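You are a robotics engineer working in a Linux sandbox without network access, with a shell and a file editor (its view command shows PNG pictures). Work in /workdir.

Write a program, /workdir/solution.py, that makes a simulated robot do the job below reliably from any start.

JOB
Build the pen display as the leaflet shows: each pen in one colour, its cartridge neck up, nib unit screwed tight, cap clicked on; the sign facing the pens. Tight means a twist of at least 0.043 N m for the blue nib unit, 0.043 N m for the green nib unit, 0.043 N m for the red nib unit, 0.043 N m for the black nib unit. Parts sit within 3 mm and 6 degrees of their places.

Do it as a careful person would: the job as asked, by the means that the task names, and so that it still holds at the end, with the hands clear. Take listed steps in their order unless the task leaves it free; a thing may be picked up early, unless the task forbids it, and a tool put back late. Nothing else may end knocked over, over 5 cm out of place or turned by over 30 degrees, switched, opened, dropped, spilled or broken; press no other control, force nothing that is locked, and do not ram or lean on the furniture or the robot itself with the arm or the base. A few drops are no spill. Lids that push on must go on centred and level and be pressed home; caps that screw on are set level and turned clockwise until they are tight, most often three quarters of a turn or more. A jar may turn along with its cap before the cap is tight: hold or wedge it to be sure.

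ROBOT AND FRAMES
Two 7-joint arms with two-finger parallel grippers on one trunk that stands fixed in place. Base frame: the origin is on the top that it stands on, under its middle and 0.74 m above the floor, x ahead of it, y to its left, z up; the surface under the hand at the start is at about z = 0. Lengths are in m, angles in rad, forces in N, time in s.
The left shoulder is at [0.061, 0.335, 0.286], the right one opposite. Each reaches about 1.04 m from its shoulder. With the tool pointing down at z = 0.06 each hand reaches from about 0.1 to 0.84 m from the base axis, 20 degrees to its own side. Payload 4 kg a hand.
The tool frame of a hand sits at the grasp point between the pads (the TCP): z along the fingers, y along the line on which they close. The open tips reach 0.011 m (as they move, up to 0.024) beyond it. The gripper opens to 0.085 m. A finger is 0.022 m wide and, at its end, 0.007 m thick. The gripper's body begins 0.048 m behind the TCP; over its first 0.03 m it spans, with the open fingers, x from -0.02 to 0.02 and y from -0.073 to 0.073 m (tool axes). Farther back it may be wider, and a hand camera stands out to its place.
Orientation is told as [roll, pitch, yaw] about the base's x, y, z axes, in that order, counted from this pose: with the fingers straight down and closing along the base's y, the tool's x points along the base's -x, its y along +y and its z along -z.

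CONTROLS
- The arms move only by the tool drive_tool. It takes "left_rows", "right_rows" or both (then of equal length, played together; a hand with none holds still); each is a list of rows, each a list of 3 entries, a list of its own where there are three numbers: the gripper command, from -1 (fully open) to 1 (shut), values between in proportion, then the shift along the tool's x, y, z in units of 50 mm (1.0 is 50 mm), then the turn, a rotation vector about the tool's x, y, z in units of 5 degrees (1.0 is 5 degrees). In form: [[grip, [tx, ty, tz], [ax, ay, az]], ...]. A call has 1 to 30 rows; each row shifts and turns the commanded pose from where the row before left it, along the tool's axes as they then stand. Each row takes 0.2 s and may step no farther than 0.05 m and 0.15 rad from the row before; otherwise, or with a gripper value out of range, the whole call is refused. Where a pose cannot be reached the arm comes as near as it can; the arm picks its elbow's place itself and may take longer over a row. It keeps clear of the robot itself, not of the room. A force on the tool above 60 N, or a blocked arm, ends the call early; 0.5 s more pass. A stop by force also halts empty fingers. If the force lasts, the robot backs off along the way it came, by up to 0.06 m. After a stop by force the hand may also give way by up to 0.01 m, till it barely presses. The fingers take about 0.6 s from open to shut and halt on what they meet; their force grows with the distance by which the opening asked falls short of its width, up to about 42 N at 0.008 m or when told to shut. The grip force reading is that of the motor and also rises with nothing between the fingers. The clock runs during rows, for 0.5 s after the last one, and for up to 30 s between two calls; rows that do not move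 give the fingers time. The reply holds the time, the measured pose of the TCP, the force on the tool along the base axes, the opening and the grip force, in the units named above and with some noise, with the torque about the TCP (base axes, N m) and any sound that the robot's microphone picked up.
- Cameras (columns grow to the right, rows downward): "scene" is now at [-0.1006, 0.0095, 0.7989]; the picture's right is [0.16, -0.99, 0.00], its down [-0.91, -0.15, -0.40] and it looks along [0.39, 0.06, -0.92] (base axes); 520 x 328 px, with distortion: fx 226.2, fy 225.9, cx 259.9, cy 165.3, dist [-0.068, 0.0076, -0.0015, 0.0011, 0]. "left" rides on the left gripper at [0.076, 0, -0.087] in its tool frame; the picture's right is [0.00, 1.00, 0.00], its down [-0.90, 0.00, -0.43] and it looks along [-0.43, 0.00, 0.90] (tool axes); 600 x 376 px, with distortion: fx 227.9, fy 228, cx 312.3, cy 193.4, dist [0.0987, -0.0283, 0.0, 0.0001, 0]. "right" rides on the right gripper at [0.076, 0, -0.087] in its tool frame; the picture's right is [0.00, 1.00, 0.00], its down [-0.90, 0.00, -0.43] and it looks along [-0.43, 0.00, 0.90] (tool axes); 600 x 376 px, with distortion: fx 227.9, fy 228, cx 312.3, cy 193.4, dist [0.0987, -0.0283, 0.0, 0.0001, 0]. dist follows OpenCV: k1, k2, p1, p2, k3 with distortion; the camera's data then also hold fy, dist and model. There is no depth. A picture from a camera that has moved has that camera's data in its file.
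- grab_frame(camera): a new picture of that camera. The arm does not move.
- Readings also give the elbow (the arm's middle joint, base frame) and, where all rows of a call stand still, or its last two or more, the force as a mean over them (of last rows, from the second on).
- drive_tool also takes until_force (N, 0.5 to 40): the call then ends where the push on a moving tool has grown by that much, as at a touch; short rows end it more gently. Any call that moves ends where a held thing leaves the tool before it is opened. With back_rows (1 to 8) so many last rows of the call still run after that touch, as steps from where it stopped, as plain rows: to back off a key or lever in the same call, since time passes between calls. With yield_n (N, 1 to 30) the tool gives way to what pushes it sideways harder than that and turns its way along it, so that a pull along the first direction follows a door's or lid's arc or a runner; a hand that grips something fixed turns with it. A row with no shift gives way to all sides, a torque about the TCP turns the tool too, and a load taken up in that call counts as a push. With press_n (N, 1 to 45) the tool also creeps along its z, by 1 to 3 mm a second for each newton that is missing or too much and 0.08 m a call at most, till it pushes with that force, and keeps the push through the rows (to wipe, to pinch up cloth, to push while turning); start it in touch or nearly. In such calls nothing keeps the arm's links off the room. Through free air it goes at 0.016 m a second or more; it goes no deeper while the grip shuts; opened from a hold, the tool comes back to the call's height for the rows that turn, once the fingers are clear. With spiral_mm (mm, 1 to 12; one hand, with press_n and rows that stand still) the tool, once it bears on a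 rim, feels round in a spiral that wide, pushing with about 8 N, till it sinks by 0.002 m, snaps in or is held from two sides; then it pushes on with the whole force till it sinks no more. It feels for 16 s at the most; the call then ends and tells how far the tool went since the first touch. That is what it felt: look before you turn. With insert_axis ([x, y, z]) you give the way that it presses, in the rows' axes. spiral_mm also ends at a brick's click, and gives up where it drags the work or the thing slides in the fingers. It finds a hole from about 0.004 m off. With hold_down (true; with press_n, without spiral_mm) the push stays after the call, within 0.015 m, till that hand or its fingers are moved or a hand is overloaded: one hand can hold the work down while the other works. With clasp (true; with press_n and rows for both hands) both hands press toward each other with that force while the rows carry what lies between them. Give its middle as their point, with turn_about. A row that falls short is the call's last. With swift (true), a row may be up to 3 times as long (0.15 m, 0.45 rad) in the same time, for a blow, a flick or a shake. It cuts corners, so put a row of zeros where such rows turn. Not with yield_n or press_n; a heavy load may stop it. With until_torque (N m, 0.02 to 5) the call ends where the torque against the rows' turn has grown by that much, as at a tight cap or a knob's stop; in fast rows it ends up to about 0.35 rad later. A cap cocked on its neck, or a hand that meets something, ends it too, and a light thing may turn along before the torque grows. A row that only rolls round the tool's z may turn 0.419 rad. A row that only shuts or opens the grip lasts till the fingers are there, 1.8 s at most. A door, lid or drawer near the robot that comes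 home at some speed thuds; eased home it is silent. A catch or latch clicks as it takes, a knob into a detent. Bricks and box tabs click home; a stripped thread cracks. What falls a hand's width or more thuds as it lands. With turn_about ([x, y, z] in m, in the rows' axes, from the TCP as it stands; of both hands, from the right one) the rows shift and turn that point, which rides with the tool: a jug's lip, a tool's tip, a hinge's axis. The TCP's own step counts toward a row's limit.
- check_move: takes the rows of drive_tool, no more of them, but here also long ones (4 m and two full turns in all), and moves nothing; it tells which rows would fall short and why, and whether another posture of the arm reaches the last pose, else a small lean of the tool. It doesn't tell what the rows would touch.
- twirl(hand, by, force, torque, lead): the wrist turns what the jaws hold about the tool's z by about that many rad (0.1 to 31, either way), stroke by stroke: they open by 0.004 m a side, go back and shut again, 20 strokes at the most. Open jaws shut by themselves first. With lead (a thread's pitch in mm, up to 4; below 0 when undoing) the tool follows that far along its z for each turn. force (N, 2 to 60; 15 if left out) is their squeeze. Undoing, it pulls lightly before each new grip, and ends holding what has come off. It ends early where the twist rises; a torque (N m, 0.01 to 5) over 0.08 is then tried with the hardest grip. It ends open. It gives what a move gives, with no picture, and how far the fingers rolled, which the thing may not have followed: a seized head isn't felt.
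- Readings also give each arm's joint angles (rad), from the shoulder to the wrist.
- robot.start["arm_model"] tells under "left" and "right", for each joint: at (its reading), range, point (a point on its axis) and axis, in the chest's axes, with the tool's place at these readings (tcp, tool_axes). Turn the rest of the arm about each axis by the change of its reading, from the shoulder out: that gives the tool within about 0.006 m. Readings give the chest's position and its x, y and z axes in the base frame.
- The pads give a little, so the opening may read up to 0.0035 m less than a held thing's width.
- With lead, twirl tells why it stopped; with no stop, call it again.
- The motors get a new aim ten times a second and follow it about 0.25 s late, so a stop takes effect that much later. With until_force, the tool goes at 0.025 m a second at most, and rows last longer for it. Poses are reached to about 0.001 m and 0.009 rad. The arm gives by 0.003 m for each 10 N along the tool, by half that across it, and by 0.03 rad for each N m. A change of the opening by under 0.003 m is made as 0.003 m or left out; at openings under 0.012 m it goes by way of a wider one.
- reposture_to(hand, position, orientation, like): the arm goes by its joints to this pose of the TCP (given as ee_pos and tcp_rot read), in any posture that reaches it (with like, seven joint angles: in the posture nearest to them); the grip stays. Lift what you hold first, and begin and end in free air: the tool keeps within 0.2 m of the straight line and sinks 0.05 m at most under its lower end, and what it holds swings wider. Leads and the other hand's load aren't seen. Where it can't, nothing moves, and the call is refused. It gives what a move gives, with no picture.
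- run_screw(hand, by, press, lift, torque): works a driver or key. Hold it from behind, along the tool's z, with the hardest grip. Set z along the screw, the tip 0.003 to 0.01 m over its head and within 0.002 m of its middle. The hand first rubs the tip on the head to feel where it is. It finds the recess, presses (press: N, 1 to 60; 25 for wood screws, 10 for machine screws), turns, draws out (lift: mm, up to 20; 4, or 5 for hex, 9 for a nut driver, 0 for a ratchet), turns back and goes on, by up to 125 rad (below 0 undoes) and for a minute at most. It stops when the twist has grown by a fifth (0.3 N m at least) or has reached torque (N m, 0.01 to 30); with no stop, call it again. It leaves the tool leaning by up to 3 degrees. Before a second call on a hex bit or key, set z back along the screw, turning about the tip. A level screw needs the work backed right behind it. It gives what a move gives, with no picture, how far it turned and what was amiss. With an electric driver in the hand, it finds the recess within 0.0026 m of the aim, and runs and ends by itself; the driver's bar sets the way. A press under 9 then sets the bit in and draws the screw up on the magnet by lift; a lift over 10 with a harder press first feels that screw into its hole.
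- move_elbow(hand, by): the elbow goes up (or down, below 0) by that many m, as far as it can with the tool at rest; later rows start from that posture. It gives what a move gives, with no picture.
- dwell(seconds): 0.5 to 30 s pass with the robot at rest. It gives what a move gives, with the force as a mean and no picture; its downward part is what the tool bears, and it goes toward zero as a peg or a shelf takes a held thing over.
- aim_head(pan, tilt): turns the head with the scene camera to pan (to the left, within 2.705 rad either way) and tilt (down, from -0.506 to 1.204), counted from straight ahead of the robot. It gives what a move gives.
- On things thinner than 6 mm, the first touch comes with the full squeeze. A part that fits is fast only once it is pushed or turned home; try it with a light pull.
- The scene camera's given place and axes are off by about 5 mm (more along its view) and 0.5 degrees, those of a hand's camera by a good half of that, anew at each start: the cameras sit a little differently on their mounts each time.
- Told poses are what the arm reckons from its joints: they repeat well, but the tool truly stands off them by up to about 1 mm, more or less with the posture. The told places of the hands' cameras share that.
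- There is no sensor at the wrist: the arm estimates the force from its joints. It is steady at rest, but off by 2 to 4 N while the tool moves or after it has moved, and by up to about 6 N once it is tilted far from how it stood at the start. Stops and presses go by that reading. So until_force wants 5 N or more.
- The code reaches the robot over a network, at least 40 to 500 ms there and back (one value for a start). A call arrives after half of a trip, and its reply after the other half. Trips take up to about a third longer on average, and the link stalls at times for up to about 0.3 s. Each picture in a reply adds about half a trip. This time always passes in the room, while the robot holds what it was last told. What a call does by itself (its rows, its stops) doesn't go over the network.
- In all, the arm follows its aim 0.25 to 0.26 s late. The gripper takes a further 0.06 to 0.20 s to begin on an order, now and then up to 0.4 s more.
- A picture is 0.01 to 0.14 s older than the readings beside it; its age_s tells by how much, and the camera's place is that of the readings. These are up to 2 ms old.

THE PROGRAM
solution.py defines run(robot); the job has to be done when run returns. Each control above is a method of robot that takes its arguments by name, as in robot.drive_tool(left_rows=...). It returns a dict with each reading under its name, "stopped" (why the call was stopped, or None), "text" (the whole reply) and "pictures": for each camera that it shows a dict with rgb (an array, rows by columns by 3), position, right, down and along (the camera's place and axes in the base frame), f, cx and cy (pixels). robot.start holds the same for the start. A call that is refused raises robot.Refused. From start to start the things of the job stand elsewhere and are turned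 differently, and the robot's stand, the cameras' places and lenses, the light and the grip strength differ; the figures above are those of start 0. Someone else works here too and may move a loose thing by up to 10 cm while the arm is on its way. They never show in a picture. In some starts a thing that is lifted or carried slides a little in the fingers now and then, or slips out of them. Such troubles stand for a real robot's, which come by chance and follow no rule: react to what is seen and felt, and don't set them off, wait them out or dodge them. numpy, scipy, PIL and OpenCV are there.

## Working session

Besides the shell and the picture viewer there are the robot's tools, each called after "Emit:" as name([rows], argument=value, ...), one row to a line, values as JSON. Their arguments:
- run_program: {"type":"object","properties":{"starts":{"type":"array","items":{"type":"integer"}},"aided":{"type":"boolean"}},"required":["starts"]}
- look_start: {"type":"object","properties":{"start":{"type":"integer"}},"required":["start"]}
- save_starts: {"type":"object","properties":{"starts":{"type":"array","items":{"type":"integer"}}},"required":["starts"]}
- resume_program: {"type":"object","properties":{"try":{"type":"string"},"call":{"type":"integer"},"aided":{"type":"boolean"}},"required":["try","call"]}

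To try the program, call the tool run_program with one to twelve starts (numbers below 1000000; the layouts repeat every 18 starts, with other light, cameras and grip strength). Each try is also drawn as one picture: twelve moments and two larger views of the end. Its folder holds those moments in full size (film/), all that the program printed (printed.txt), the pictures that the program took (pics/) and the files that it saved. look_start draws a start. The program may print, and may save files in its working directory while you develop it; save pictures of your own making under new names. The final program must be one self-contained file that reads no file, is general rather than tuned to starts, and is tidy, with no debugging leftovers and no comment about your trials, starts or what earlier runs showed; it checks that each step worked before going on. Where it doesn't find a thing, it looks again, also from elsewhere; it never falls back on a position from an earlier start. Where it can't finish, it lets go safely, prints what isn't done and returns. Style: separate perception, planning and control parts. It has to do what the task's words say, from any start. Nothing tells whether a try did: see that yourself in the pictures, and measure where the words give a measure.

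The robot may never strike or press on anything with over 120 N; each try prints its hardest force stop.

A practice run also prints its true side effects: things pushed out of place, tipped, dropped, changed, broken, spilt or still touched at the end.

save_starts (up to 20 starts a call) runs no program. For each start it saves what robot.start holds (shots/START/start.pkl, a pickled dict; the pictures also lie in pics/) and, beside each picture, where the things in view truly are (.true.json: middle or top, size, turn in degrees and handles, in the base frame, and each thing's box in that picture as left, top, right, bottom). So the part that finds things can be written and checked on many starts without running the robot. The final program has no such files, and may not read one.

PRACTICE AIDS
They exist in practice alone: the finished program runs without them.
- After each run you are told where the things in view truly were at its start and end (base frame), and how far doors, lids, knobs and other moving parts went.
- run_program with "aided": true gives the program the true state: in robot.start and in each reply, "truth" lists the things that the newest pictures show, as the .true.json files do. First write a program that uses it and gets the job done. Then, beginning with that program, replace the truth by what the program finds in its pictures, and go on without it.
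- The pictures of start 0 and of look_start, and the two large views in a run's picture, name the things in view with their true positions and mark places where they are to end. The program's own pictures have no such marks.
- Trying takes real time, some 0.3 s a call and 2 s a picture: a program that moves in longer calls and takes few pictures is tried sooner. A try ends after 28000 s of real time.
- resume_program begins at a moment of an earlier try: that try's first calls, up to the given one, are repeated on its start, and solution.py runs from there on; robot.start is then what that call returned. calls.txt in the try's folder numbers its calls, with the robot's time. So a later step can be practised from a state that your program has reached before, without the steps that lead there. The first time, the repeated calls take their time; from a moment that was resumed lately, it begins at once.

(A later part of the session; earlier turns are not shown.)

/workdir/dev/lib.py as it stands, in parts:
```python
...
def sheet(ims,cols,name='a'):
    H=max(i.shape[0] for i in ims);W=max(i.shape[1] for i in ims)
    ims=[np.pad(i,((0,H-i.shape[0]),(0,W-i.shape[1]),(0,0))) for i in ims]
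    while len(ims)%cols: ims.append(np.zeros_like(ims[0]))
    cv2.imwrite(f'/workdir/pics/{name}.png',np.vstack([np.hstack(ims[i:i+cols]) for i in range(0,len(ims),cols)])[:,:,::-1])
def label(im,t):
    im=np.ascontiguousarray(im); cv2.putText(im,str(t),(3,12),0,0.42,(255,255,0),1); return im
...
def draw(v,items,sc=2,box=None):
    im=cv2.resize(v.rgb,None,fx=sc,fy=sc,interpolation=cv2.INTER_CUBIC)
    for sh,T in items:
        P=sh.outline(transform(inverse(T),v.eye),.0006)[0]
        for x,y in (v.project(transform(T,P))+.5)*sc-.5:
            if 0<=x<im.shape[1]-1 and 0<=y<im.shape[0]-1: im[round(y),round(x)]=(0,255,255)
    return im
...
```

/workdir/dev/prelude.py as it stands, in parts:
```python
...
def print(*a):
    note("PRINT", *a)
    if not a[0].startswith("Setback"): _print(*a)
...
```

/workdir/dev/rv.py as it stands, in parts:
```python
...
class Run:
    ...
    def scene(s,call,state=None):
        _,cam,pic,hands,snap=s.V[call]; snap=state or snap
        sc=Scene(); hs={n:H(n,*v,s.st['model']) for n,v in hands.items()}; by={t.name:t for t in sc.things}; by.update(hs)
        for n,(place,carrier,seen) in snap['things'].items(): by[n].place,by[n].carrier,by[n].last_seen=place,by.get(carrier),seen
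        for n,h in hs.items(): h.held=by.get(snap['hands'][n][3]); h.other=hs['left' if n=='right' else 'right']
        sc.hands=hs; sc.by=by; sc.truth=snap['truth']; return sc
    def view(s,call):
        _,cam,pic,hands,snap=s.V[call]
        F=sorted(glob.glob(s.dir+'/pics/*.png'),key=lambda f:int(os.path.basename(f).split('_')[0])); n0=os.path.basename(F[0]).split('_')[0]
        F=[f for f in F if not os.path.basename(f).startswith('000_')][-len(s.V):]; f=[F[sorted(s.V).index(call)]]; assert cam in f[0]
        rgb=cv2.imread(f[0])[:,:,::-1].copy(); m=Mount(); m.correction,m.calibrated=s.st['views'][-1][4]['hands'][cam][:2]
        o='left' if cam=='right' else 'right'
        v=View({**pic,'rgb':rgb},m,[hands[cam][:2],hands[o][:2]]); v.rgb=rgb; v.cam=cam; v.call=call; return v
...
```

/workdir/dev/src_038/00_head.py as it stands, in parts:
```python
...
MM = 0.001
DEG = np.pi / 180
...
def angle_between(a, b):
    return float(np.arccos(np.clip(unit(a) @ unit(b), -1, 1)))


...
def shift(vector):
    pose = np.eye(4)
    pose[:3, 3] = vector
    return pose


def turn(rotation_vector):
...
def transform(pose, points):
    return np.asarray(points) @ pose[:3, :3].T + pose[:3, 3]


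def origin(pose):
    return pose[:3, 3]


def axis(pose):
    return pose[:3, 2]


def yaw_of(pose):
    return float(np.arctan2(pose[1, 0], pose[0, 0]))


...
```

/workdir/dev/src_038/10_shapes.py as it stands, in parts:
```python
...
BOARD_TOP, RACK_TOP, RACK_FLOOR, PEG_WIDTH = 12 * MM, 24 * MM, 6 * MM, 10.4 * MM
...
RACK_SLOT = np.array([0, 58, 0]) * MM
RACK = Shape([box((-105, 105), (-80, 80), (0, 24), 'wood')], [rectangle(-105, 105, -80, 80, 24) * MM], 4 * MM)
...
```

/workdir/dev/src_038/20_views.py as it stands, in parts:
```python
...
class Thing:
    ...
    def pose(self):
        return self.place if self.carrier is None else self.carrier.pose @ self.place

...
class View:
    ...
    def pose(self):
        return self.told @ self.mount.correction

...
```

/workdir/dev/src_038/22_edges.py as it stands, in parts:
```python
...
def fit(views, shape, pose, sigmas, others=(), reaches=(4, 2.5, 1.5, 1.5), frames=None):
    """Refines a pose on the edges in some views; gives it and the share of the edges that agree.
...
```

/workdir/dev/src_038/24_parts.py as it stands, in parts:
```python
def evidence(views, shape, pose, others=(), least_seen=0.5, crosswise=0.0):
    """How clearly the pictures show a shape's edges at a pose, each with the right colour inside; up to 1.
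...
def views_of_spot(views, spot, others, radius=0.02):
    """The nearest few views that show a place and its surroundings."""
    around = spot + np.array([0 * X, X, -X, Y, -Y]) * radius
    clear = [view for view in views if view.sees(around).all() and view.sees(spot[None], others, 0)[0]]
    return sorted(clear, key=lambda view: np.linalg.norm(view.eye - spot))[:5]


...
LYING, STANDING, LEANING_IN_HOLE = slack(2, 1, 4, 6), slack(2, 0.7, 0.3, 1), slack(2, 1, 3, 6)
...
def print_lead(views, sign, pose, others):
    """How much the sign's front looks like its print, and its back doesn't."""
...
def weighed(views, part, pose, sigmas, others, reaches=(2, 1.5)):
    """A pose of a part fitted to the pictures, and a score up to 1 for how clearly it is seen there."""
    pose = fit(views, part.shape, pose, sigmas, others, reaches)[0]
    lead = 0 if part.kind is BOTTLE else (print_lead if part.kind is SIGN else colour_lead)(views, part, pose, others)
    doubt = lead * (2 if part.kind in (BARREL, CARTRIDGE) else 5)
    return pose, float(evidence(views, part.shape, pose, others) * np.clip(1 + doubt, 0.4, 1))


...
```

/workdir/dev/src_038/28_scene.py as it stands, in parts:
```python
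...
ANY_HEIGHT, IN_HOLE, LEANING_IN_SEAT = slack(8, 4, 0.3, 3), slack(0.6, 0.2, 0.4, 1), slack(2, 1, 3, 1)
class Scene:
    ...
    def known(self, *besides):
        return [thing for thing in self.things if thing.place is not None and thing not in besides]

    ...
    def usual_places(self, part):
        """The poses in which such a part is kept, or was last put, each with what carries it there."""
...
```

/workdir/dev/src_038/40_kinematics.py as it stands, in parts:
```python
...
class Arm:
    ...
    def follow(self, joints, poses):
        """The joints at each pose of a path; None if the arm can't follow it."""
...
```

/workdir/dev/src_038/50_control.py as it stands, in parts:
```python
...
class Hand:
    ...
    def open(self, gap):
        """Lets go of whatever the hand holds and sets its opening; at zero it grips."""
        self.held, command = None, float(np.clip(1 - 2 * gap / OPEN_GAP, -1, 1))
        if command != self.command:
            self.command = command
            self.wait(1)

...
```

View /workdir/runs/038_start217/film.png

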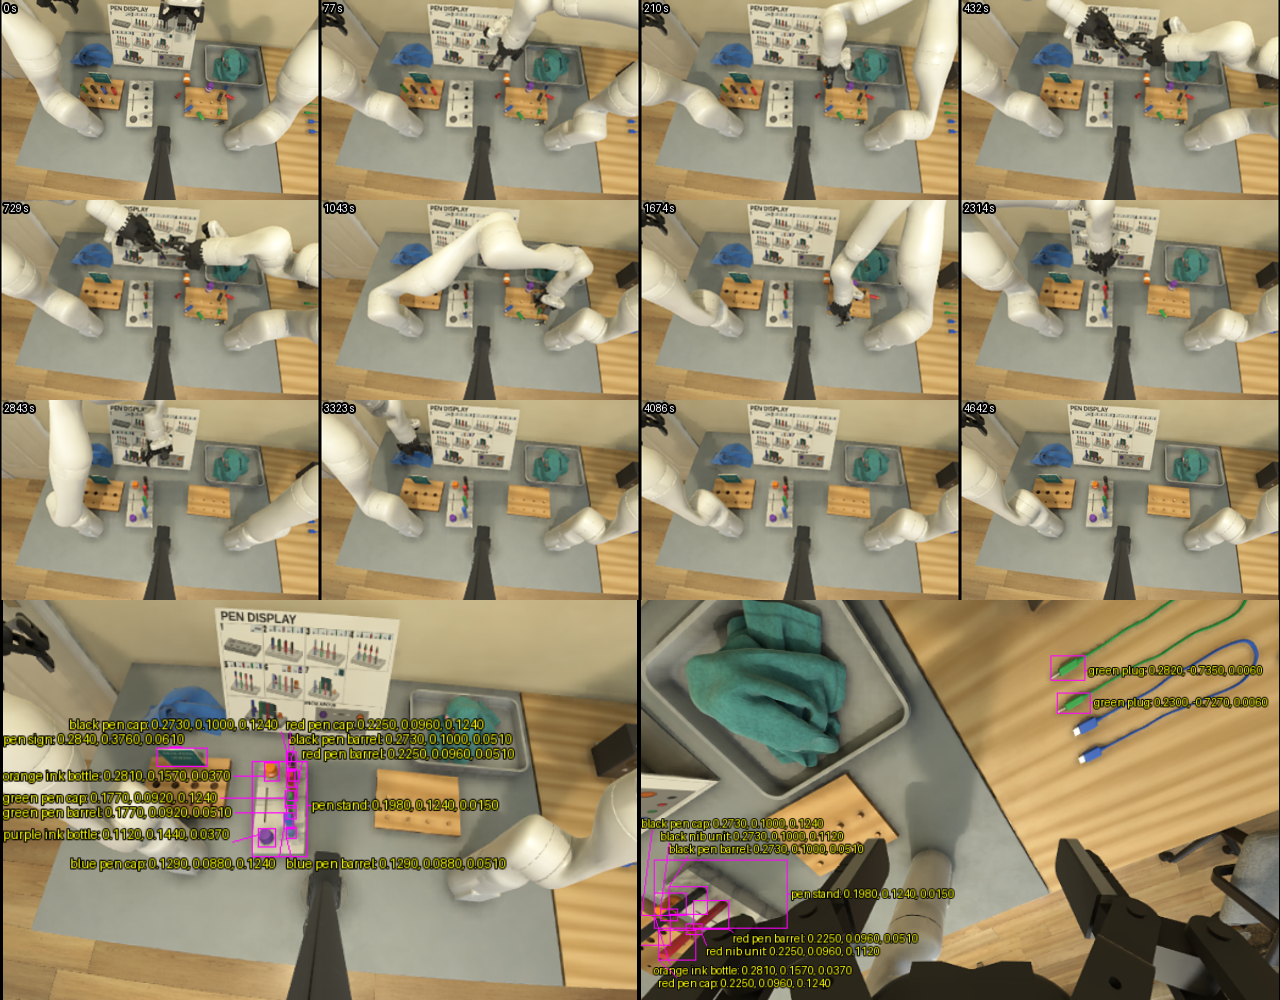

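```bash
cd /workdir; export OMP_NUM_THREADS=1 OPENBLAS_NUM_THREADS=1; cat > /tmp/v.py <<'EOF'
exec(open('/workdir/dev/rv.py').read().split("if __name__")[0])
r=Run('038_start217')
ks=[k for k in r.V if 1595<k<1665]; print(ks)
ims=[]
for c in ks[:12]:
    S=r.scene(c); v=r.view(c)
    sg=S.rack.pose@shift(RACK_SLOT+RACK_FLOOR*Z)@turn(-90*DEG*Z)
    ims.append(label(draw(v,[(RACK,S.rack.pose),(S.sign.shape,sg)],1),f'{c} {v.cam}'))
sheet(ims,3)
for c in sorted(r.st['states']):
    if c>1500: 
        p=r.st['states'][c]['things']['rack'][0]; print(c, origin(p)/MM, yaw_of(p)/DEG)
EOF
python /tmp/v.py; grep -l "sign slipped" runs/*/log.txt; grep -h -B2 "slipped" runs/0[23]*/log.txt | grep "left the tool" | cut -c1-90
```

```text
[1599, 1613, 1620, 1624, 1628, 1632, 1636, 1640, 1644, 1648, 1652, 1656, 1661]
1514 [234.09 329.51   0.4 ] -90.01913439594557
1531 [234.09 329.51   0.4 ] -90.01913439594557
1552 [234.09 329.51   0.4 ] -90.01913439594557
1579 [234.09 329.51   0.4 ] -90.01913439594557
1594 [234.09 329.51   0.4 ] -90.01913439594557
1608 [234.52 329.37   0.29] -89.99963919174336
1905 [227.96 328.74   0.83] -90.69128435772117
2184 [230.21 371.67   0.41] -86.3159780303644
2469 [230.16 371.57   0.38] -86.34879795003926
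2758 [230.08 371.65   0.41] -86.34280203808981
3047 [230.13 371.59   0.28] -86.34509734224604
runs/038_start216/log.txt
runs/038_start217/log.txt
 294  420.3   ! left drive_tool stopped in row 5 (left hand): the held thing left the tool
 700 1379.5   ! right drive_tool stopped in row 5 (right hand): the held thing left the to
 216  376.7   ! left drive_tool stopped in row 5 (left hand): the held thing left the tool
 760 1290.7   ! right drive_tool stopped in row 2 (right hand): the held thing left the to
 304  465.1   ! left drive_tool stopped in row 26 (left hand): the held thing left the too
 693  997.2   ! left drive_tool stopped in row 30 (left hand): the held thing left the too
1138 2141.9   ! right drive_tool stopped in row 6 (right hand): the held thing left the to
1252 2307.6   ! right drive_tool stopped in row 5 (right hand): the held thing left the to
1549 3048.7   ! right drive_tool stopped in row 1 (right hand): the held thing left the to
 473  751.9   ! left drive_tool stopped in row 12 (left hand): the held thing left the too
 832 1475.6   ! right drive_tool stopped in row 2 (right hand): the held thing left the to
 677 1043.0   ! left drive_tool stopped in row 4 (left hand): the held thing left the tool
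1848 3284.1   ! right drive_tool stopped in row 5 (right hand): the held thing left the to
 767 1313.8   ! left drive_tool stopped in row 2 (right hand): the held thing left the too
1219 2108.3   ! right drive_tool stopped in row 5 (right hand): the held thing left the to
1329 2308.6   ! right drive_tool stopped in row 4 (right hand): the held thing left the to
 649 1023.8   ! right drive_tool stopped in row 8 (right hand): the held thing left the to
 658 1045.6   ! right drive_tool stopped in row 5 (right hand): the held thing left the to
 275  411.0   ! left drive_tool stopped in row 4 (left hand): the held thing left the tool
1300 2131.3   ! left drive_tool stopped in row 5 (left hand): the held thing left the tool
1529 2527.1   ! left drive_tool stopped in row 5 (left hand): the held thing left the tool
1607 2672.0   ! left drive_tool stopped in row 5 (left hand): the held thing left the tool
```

View /workdir/pics/a.png

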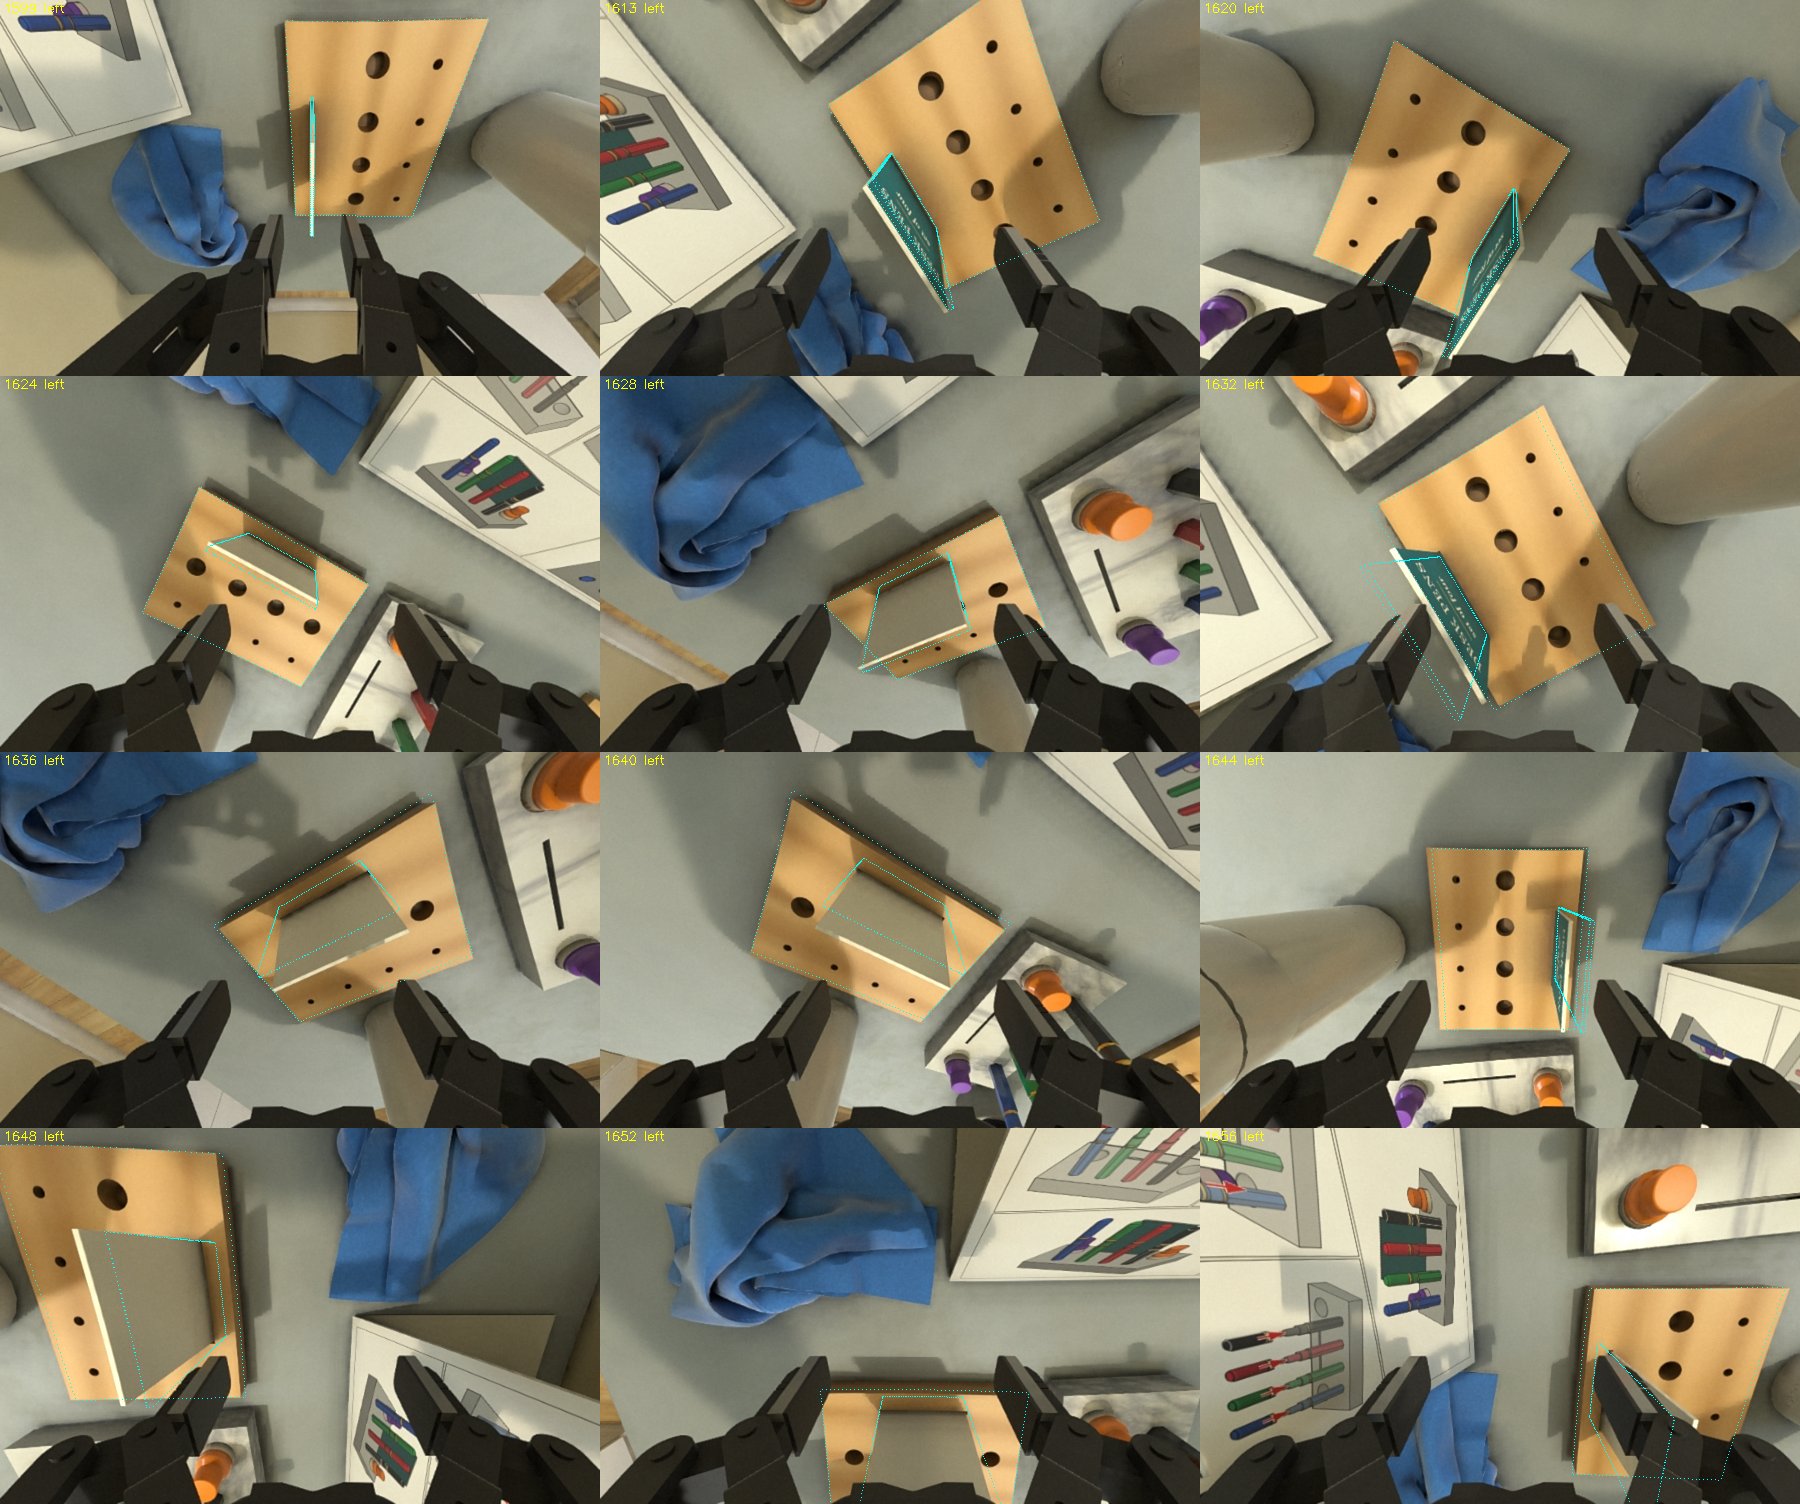

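```bash
cd /workdir; export OMP_NUM_THREADS=1 OPENBLAS_NUM_THREADS=1; sed -n 66,115p dev/src/22_edges.py; grep -n "def outlooks" -B12 -A22 dev/src/42_routes.py; cat > /tmp/v.py <<'EOF'
exec(open('/workdir/dev/rv.py').read().split("if __name__")[0])
for name,c0 in (('038_start217',1608),('038_start216',1530)):
    r=Run(name)
    ks=[k for k in r.V if k>c0]
    for i in range(0,24,4):
        cs=ks[i:i+4]; S=r.scene(cs[-1]); vs=[r.view(c) for c in cs]; S.follow(S.rack,vs); sg=S.sign; others=S.known()
        for pose,car in S.usual_places(sg)[:2]:
            near=views_of_spot(vs, transform(pose, .11*Z), others, 8*MM)
            out=[]
            for lean in (0,4,-4):
                p,ag=fit(vs,sg.shape,pose@turn(Y*lean*DEG),LEANING_IN_SEAT,others,(6,4,2.5,1.5,1.5))
                out.append(f'{ag:.2f}/{evidence(vs,sg.shape,p,others,.25):.2f}/{angle_between(axis(p),Z)/DEG:.1f}')
            print(cs,len(near), round(weighed(near,sg,pose,STANDING,others,(3,2,1.5))[1],2) if near else '-', out, round(print_lead(vs,sg,pose,others),2))
EOF
python /tmp/v.py
```

```text
def fit(views, shape, pose, sigmas, others=(), reaches=(4, 2.5, 1.5, 1.5), frames=None):
    """Refines a pose on the edges in some views; gives it and the share of the edges that agree.

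    With frames, one for each view, the pose is counted in the frame and the shape moves with it.
    """
    frames = frames or [np.eye(4)] * len(views)
    pivot, change, agreeing = transform(pose, shape.centre), np.zeros(6), []
    for reach in reaches:
        normal, pull = np.diag(sigmas ** -2.0), -change / sigmas ** 2
        agreeing = []
        for view, frame in zip(views, frames):
            edges = measure_edges(view, shape, frame @ nudged(pose, pivot, change), reach, others)
            rows = edges.rows(transform(frame, pivot + change[:3])) @ np.kron(np.eye(2), frame[:3, :3])
            weighted = rows.T * edges.weights(reach)
            normal, pull = normal + weighted @ rows, pull + weighted @ edges.offsets
            agreeing += list(edges.found & (np.abs(edges.offsets) < 1))
        change = change + np.linalg.solve(normal, pull)
    return nudged(pose, pivot, change), sum(agreeing) / max(len(agreeing), 12)


MOUNT_ERROR, ARM_ERROR, AT_REST = slack(4, 4, 0.4, 0.4), slack(0.5, 0.5, 0.1, 0.1), slack(30, 0.2, 0.05, 20)


def sighting(view, seen, expected, others):
    """How far a view shows the stand from where it is expected, and the weight matrix of that finding."""
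    edges = measure_edges(view, STAND, seen, 1.5, others)
    rows = edges.rows(origin(seen))
    weighted = rows.T * edges.weights(1.5)
    covariance = np.linalg.inv(weighted @ rows + np.diag(slack(50, 50, 10, 10) ** -2.0))
    apart = np.r_[origin(seen) - origin(expected), rotation_of(seen @ inverse(expected))]
    return apart + covariance @ weighted @ edges.offsets, np.linalg.inv(covariance + np.diag(ARM_ERROR ** 2))


def reconcile(mount, expected, sightings):
    """A camera's mount and the stand's pose on which the sightings agree, and how many of them do."""
    sigmas = np.r_[MOUNT_ERROR, AT_REST]
    so_far = np.r_[origin(mount.correction), rotation_of(mount.correction), np.zeros(6)]
    change = np.zeros(12)
    for tolerance in (np.inf, 100, 40, 20, 20):
        normal, pull, agreeing = np.diag(sigmas ** -2.0), -so_far / sigmas ** 2, 0
        for view, (apart, weight) in sightings.items():
            rows = np.hstack([-np.kron(np.eye(2), view.pose[:3, :3]), np.eye(6)])
            rows[:3, 3:6] = skew(origin(expected) - view.eye) @ view.pose[:3, :3]
            miss = apart - rows @ change
            trust = 1 / (1 + miss @ weight @ miss / tolerance)
            normal, pull = normal + trust * rows.T @ weight @ rows, pull + trust * rows.T @ weight @ apart
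            agreeing += trust > 0.5
        change = np.linalg.solve(normal, pull)
104-    roll, ease = hand.arm.roll(tool), hand.arm.ease(tool)
105-    if ease < 0 or roll > 165 * DEG:
106-        return np.inf
107-    return (0.4 * np.linalg.norm(rotation_of(inverse(hand.pose) @ tool)) + 1.5 * max(roll - 120 * DEG, 0)
108-            + 20 * max(0.04 - ease, 0))
109-
110-
111-def constraint(hand, tool):
112-    """The cost of having little leeway at a pose: with the wrist rolled far round, or at the edge of the reach."""
113-    return hand.arm.roll(tool) / (60 * DEG) + 100 * max(0.04 - hand.arm.ease(tool), 0)
114-
115-
116:def outlooks(hand, target, things, height, seen_from=()):
117-    """Poses from which a hand's camera sees a place from above, from another side than before; the best first."""
118-    options = []
119-    for side, lean, more in itertools.product(np.arange(0, 360, 30) * DEG, (0.07, 0.02, 0.14), (0, 0.05, 0.1)):
120-        eye = target + lean * heading(side) + (height + more) * Z
121-        tool = looking(eye, target, heading(side))
122-        hidden = any(thing.hides(eye, target[None] + 0.01 * Z, 0)[0] for thing in things
123-                     if thing.clearance(target[None])[0] > 5 * MM)
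124-        alike = max((0.1 - np.linalg.norm((eye - other)[:2]) for other in seen_from), default=0)
125-        cost = awkwardness(hand, tool) + 20 * more + max(10 * (0.07 - lean), 30 * (lean - 0.07))
126-        options.append((cost + 3 * hidden + 50 * max(alike, 0), tool))
127-    return [tool for cost, tool in sorted(options, key=lambda option: option[0]) if cost < np.inf]
[1613, 1620, 1624, 1628] 4 0.02 ['0.64/0.70/1.8', '0.23/0.20/6.8', '0.77/0.70/1.7'] 0.27
[1613, 1620, 1624, 1628] 4 0.0 ['0.50/0.18/1.0', '0.82/0.47/2.2', '0.27/0.09/6.3'] -0.27
[1632, 1636, 1640, 1644] 2 0.02 ['0.11/0.06/3.9', '0.25/0.06/3.3', '0.08/0.02/5.5'] 0.1
[1632, 1636, 1640, 1644] 2 0.02 ['0.14/0.06/2.8', '0.09/0.05/8.1', '0.41/0.24/3.8'] -0.1
[1648, 1652, 1656, 1661] 2 0.22 ['0.24/0.23/2.6', '0.66/0.63/6.6', '0.15/0.14/2.8'] 0.34
[1648, 1652, 1656, 1661] 2 0.04 ['0.46/0.15/1.8', '0.29/0.13/5.3', '0.79/0.30/6.1'] -0.34
[1665, 1669, 1673, 1677] 4 0.05 ['0.27/0.11/1.7', '0.64/0.69/5.0', '0.26/0.05/2.5'] 0.24
[1665, 1669, 1673, 1677] 4 0.08 ['0.32/0.21/0.9', '0.17/-0.01/4.9', '0.65/0.38/5.0'] -0.24
[1682, 1686, 1691, 1696] 0 - ['0.54/0.25/4.7', '0.62/0.39/4.7', '0.29/-0.06/5.5'] 0.32
[1682, 1686, 1691, 1696] 0 - ['0.41/0.16/1.2', '0.31/-0.05/3.3', '0.54/0.27/2.0'] -0.32
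[1701, 1705, 1709, 1713] 0 - ['0.16/0.05/6.1', '0.71/0.12/8.4', '0.49/-0.14/6.2'] 0.0
[1701, 1705, 1709, 1713] 0 - ['0.11/0.05/3.0', '0.49/0.12/6.1', '0.37/0.27/5.1'] 0.0
[1535, 1539, 1543, 1547] 3 -0.01 ['0.35/0.11/0.5', '0.22/0.16/6.5', '0.87/0.78/4.8'] 0.35
[1535, 1539, 1543, 1547] 3 0.01 ['0.35/0.04/0.3', '0.83/0.50/5.6', '0.16/0.05/2.9'] -0.35
[1551, 1555, 1559, 1563] 2 -0.02 ['0.46/0.27/0.1', '0.37/0.12/6.5', '0.93/0.81/4.8'] 0.27
[1551, 1555, 1559, 1563] 2 -0.02 ['0.36/-0.07/2.9', '0.85/0.18/5.5', '0.29/-0.08/7.2'] -0.27
[1567, 1571, 1575, 1579] 3 0.1 ['0.30/0.10/1.3', '0.36/0.07/4.9', '0.83/0.72/4.7'] 0.34
[1567, 1571, 1575, 1579] 3 0.02 ['0.44/0.16/0.6', '0.67/0.31/5.6', '0.25/0.05/4.5'] -0.34
[1583, 1587, 1591, 1595] 1 0.48 ['0.37/0.29/1.5', '0.40/0.33/6.3', '0.96/0.79/5.0'] 0.33
[1583, 1587, 1591, 1595] 1 0.19 ['0.42/0.11/1.4', '0.94/0.55/5.0', '0.31/0.12/6.8'] -0.33
[1600, 1604, 1608, 1612] 0 - ['0.97/0.33/5.3', '0.29/0.24/3.8', '0.97/0.33/5.4'] 0.28
[1600, 1604, 1608, 1612] 0 - ['0.82/-0.23/4.4', '0.80/-0.24/4.6', '0.38/-0.03/5.7'] -0.28
[1616, 1620, 1629, 1633] 0 - ['0.99/0.16/2.0', '1.00/0.15/3.4', '0.99/0.15/2.7'] 0.0
[1616, 1620, 1629, 1633] 0 - ['0.99/-0.01/2.7', '0.97/-0.00/6.0', '0.99/-0.01/4.2'] 0.0
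```

```bash
cd /workdir; export OMP_NUM_THREADS=1 OPENBLAS_NUM_THREADS=1; sed -n 1,103p dev/src/42_routes.py; W=170 dev/lg.sh 038_start212 545 830 "follow|move_elbow|settle"; W=170 dev/lg.sh 038_start225 470 560 "move_elbow"
```

```text
MARGIN = 12 * MM
TRAVEL_FLOOR = 80 * MM


@functools.cache
def tool_points(gap_mm, fine):
    """Points all over the gripper and the wrist, in the tool's frame; if fine, they lie densely on the fingers."""
    fingers = gripper(gap_mm).hull(3 * MM) if fine else np.zeros((0, 3))
    return np.vstack([fingers[fingers[:, 2] > -10 * MM], gripper(gap_mm).hull(14 * MM), WRIST.hull(25 * MM)])


def swept(poses, points):
    return np.vstack([transform(pose, points) for pose in poses])


def clearances(points, things, reach):
    """The distance of each point from the nearest thing, but no more than the reach."""
    low, high, room = points.min(0), points.max(0), np.full(len(points), reach)
    for thing in things:
        centre = thing.centre
        if np.linalg.norm(centre - np.clip(centre, low, high)) < thing.shape.radius + reach:
            local = transform(inverse(thing.pose), points)
            near = np.all((local > thing.shape.low - reach) & (local < thing.shape.high + reach), axis=1)
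            room[near] = np.minimum(room[near], thing.shape.clearance(local[near]))
    return room


def clearance(points, things, reach):
    return clearances(points, things, reach).min()


def arm_things(hand):
    """A hand's gripper and arm as obstacles."""
    shoulder, elbow, wrist = hand.arm.forward(hand.joints)[1][[1, 3, 5]]
    return [Thing('gripper', gripper(round(hand.gap / MM)), hand.pose), Thing('wrist', WRIST, hand.pose),
            *(Thing('limb', LIMB, pose_along(a, b - a, X + Y))
              for a, b in ((shoulder, shoulder - Z), (shoulder, elbow), (elbow, wrist)))]


def ways(start, goal, home):
    """Paths between two poses, the shortest first: straight, over the top, or by the arm's home, each way round."""
    paths = []
    for winding in (0, 1, -1):
        paths.append(interpolate(start, goal, winding=winding))
        for height in (0.15, 0.2, 0.26, 0.33):
            top, over = (shift(Z * max(0, height - origin(pose)[2])) @ pose for pose in (start, goal))
            if distance(start, top) + distance(goal, over) > 0.015:
                paths.append(joined(start, top) + interpolate(top, over, winding=winding) + joined(over, goal))
        for there in (0, 1, -1):
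            paths.append(joined(start, top) + interpolate(top, home, winding=there)
                         + interpolate(home, over, winding=winding) + joined(over, goal))
    return sorted(paths, key=len)


def joined(start, goal):
    """The poses from one pose to another; none if they are at the same place."""
    return interpolate(start, goal, 0.04) if distance(start, goal) > 1 * MM else []


def arm_is_clear(arm, postures, things):
    """Whether the forearm keeps off the things, and the camera off its own arm, in all these postures.

    The robot itself keeps its elbows off the mast.
    """
    reached = [arm.forward(joints)[:2] for joints in postures[::-2]]
    forearm = np.vstack([np.linspace(points[3], points[5], 6) for _, points in reached])
    return (clearance(forearm, [thing for thing in things if thing.shape is not MAST], 0.07) == 0.07
            and min(arm.camera_room(tool, points[3]) for tool, points in reached) > -10 * MM)


def plan_route(hand, goal, then, things):
    """The poses of a free way to a goal from which the arm can go on through some more poses; None without one."""
    start, things = hand.pose, things + arm_things(hand.other)
    body = tool_points(round(hand.gap / MM), False)
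    if hand.held:
        body = np.vstack([body, transform(hand.held.place, hand.held.shape.hull(14 * MM))])
    if clearance(transform(goal, body), things, MARGIN) < MARGIN:
        return None
    onward = [pose for a, b in zip([goal, *then], then) for pose in interpolate(a, b)]
    best, least = None, np.inf
    for path in ways(start, goal, hand.home):
        if len(path) > least:
            break
        dense = [pose for a, b in zip([start] + path, path) for pose in interpolate(a, b, 0.024, 0.1)]
        rising = [np.abs(pose - start)[:2].max() < 1e-6 and pose[2, 3] > start[2, 3] for pose in dense]
        dense = dense[rising.index(False) if False in rising else -1:]
        midway = [pose for pose in dense if min(np.hypot(*(pose - end)[:2, 3]) for end in (start, goal)) > 0.04]
        if midway and swept(midway, body)[:, 2].min() < TRAVEL_FLOOR:
            continue
        postures = hand.arm.follow(hand.joints, path + onward)
        if postures is None or clearance(swept(dense, body), things, MARGIN) < MARGIN * 0.8:
            continue
        strain = np.abs(postures[len(path) - 1][[0, 2, 4]]).max()
        cost = len(path) + 20 * max(hand.arm.lean(postures[-1]) - 0.3, 0) + 25 * max(strain - 1.3, 0)
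        if cost < least and arm_is_clear(hand.arm, postures, things) and hand.can_follow(path + onward):
            best, least = path, cost
    return best


def awkwardness(hand, tool):
    """A rough cost of going to a pose; infinite where the arm can't take it with its elbow up."""
 555 779.4 seated blue cartridge 0.69 [2.86 1.24 0.35] 3.27
 555 779.4 seated green cartridge 0.44 [0.45 3.01 0.42] 2.11
 555 779.4 seated red cartridge 0.46 [3.67 -2.39 0.61] 4.50
 555 779.4 seated black cartridge 0.72 [2.85 2.79 0.69] 4.14
 555 779.4 == red nib unit 1
 565 797.0 confirm red nib unit 2 0.63 True at [410.63 -495.96 18.25] tilt 102
 566 797.0 take red nib unit right 0.76 4.00 0.75 33.20
 572 806.0 PRINT Setback: the fingers met something on the way to the red nib unit.
 572 806.0 == blue nib unit 1
 580 815.7 confirm blue nib unit 2 0.58 True at [348.93 -416.22 18.5] tilt 100
 581 815.7 take blue nib unit right 1.09 2.54 0.00 33.20
 587 825.2 shut 16.90 17.20 [0.08 0.13 -1.16]
 588 827.0 == blue nib unit 2
 594 836.4 inspect blue nib unit 0.71 d[1.13 0.13 -1.53] r[-0. 0.35 -0.35] at [305.26 -1.1 259.87] tilt 91
 606 852.7 shut 11.90 12.40 [-0.07 -0.49 0.6]
 608 855.3 == blue nib unit 3
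 618 866.8 inspect blue nib unit 0.57 d[0.4 -0.11 1.03] r[0.05 0.61 -0.] at [329.64 17.26 277.3] tilt 45
 622 872.2 inspect2 0.53 d[-0. -0.55 -0.02] r[2.19 0. -0.04] d[0.06 0. -0.15] r[0. -0.06 0.03]
 629 881.3 barrel 0.58 [-0.42 -0.83 0.01]
 629 881.3 hover left [-1.14 -0.4 -0.19]
 629 881.3 own view 0.53 [0.4 2.73] d[-2. 0.27 -0.11] r[0.66 -3.66 0.]
 634 887.6 lowered blue nib unit [0. 0. 0.] [0. -0.58 10.13]
 637 891.2 lowered blue nib unit [1.2 0. 0.] [1.5 0.02 6.93]
 640 894.2 lowered blue nib unit [-1.2 0. 0.] [-1. -0.58 10.13]
 643 897.8 lowered blue nib unit [0. 1.2 0.] [0.9 0.42 6.83]
 645 900.3 == blue nib unit 4
 649 903.3 barrel 0.48 [-0.15 0.65 -0.01]
 649 903.3 hover left [-0.03 1.27 0.05]
 656 974.6 twirl 17.98 None 19.10 [0.96 0.95 1.6]
 657 996.4 twirl 0.73 the twist at the wrist rose to the torque asked for 19.10 [0.76 1.25 1.6]
 658 1007.9 twirl 0.04 the twist at the wrist rose to the torque asked for 19.10 [0.86 0.95 1.3]
 659 1009.3 == red nib unit 2
 671 1027.5 confirm red nib unit 2 0.59 True at [410.1 -495.53 18.05] tilt 104
 672 1027.5 take red nib unit right 1.35 4.00 0.75 33.20
 678 1036.5 PRINT Setback: the fingers met something on the way to the red nib unit.
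 678 1036.5 == red nib unit 3
 686 1045.6 confirm red nib unit 2 0.51 True at [410.42 -495.24 18.26] tilt 101
 688 1048.4 take red nib unit right 2.64 3.53 1.60 33.20
 694 1056.4 PRINT Setback: the fingers met something on the way to the red nib unit.
 694 1056.4 == green nib unit 1
 695 1058.8 ! left reposture_to []
 699 1065.8 ! right reposture_to []
 708 1076.5 confirm green nib unit 2 0.66 True at [423.49 -359.95 12.8] tilt 82
 710 1078.5 take green nib unit right 4.10 2.55 3.02 28.20
 716 1086.9 shut 16.90 17.20 [-0.19 0.09 1.07]
 717 1088.6 == green nib unit 2
 723 1096.8 inspect green nib unit 0.70 d[-0.96 0.12 -1.67] r[0.07 -0.23 -0.42] at [304.56 -6.2 265.53] tilt 79
 735 1113.0 shut 11.90 12.40 [-0.22 -0.31 0.63]
 737 1115.6 == green nib unit 3
 746 1127.2 inspect green nib unit 0.65 d[0.59 -0.25 1.21] r[-0.05 1.76 0.01] at [329.9 17.37 277.33] tilt 45
 750 1131.7 inspect2 0.64 d[-0. -1.06 -0.02] r[2.15 0. -0.05] d[0.39 0. -0.48] r[0. -0.28 0.05]
 756 1138.9 barrel 0.47 [-0.51 -0.67 -0.03]
 756 1138.9 hover left [-0.06 1.25 -0.04]
 756 1138.9 own view 0.56 [-0.67 2.35] d[-1.75 -0.44 -0.06] r[1.74 -2.53 0.01]
 761 1145.5 lowered green nib unit [0. 0. 0.] [0.48 -0.69 6.82]
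 763 1148.2 == green nib unit 4
 767 1151.2 barrel 0.29 [-0.76 -0.64 -0.01]
 767 1151.2 hover left [0.18 -0.06 -0.11]
 774 1222.0 twirl 17.98 None 19.10 [0.57 1.45 1.6]
 775 1243.5 twirl 0.73 the twist at the wrist rose to the torque asked for 19.10 [0.67 0.95 1.9]
 776 1254.7 twirl 0.05 the twist at the wrist rose to the torque asked for 19.10 [0.77 0.85 1.7]
 777 1256.1 == red nib unit 4
 789 1274.1 confirm red nib unit 2 0.65 True at [410.67 -495.44 17.76] tilt 100
 790 1274.1 take red nib unit right 1.05 3.07 0.60 33.20
 796 1283.8 PRINT Setback: the fingers met something on the way to the red nib unit.
 796 1283.8 == red nib unit 5
 804 1293.5 confirm red nib unit 2 0.66 True at [410.63 -496.44 18.17] tilt 101
 805 1293.5 take red nib unit right 2.75 3.12 2.35 33.20
 811 1303.3 shut 17.30 17.20 [-0.19 -0.36 0.59]
 812 1304.9 == red nib unit 6
 818 1313.8 inspect red nib unit 0.68 d[-0.46 0.17 0.44] r[-0.03 4.74 0.2] at [354.42 2.94 255.45] tilt 97
 830 1330.7 shut 11.90 12.40 [0.07 -0.33 0.84]
 470 626.2 inspect2 0.59 d[-0. -0.03 -0.] r[0.57 0. -0.12] d[0.61 0. -0.4] r[0.03 0.19 0.13]
 476 633.4 follow stand 1.00 [-0.29 -0.23 0.33]
 476 633.4 barrel 0.73 [-0.65 -0.37 -0.02]
 476 633.4 hover left [-0.63 -0.9 -0.11]
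 476 633.4 own view 0.84 [-0.21 3.79] d[-3.31 -0.19 0.28] r[0.61 -0.19 -0.03]
 485 644.0 inspect black cartridge 0.70 d[-0.44 -0.43 -0.44] r[0.05 -0.23 -0.03] at [322.3 26.34 285.73] tilt 46
 489 648.2 inspect2 0.58 d[-0. 0.05 -0.] r[0.59 0. -0.12] d[0.9 0. -0.19] r[0.01 0.36 0.03]
 495 654.9 follow stand 1.00 [0.23 -0.03 0.37]
 495 654.9 barrel 0.68 [-0.75 -0.41 -0.]
 495 654.9 hover left [0.1 -0.04 0.05]
 495 654.9 own view 0.83 [-0.11 2.82] d[-2.52 -0.11 0.37] r[0.6 -0.23 -0.02]
 496 656.0 settle [-0.41 -0.03 0.05] [0.07 0.13 -0.07]
 497 656.8 settle [0.09 -0.23 -0.25] [0.1 0.17 -0.08]
 498 657.6 settle [-0.11 -0.03 0.35] [-0.44 -0.41 -0.03]
 499 658.4 settle [-0.11 -0.43 0.45] [0.07 0.13 -0.07]
 500 659.8 lowered black cartridge [0. 0. 0.] [0.29 -0.53 60.05]
 503 662.8 lowered black cartridge [1.2 0. 0.] [0.99 -0.73 59.75]
 506 665.9 lowered black cartridge [-1.2 0. 0.] [-0.71 -1.13 59.95]
 509 669.0 lowered black cartridge [0. 1.2 0.] [-0.01 0.77 59.75]
 512 672.1 lowered black cartridge [-0. -1.2 0.] [-0.11 -2.03 59.75]
 513 673.0 PRINT Setback: the black cartridge did not go in.
 513 673.0 == black cartridge 3
 522 684.3 inspect black cartridge 0.56 d[-2.31 -0.41 -5.02] r[0.06 -1.05 -0.03] at [320.73 28.9 287.82] tilt 45
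 526 689.1 inspect2 0.49 d[-0. -0.7 -0.01] r[1.03 0. -0.19] d[-0.53 0. -1.2] r[0.04 -0.23 0.2]
 526 689.1 PRINT Setback: there was no way to the place of the black cartridge.
 526 689.1 == black cartridge 4
 529 693.6 ! right reposture_to []
 532 700.1 ! left reposture_to []
 538 708.6 inspect black cartridge 0.78 d[0.93 -0.42 6.3] r[0.06 -0.01 -0.03] at [324.35 21.55 279.84] tilt 46
 542 712.8 inspect2 0.62 d[-0. -0.07 -0.01] r[0.78 0. -0.15] d[0.13 0. 0.07] r[0.03 -0.03 0.15]
 548 720.2 follow stand 1.00 [0.02 0.14 0.43]
 548 720.2 barrel 0.66 [-0.41 -0.39 -0.03]
 548 720.2 hover left [0.33 0.16 0.1]
 548 720.2 own view 0.83 [-0.18 3.37] d[-2.97 -0.16 0.28] r[0.61 -0.01 -0.03]
 556 729.6 inspect black cartridge 0.68 d[-0.46 -0.41 0.4] r[0.04 -0.09 -0.02] at [323.3 24.62 285.34] tilt 46
 560 733.9 inspect2 0.57 d[-0. 0.3 -0.] r[0.26 0. -0.05] d[0.43 0. -0.58] r[-0.01 0.16 -0.05]
```

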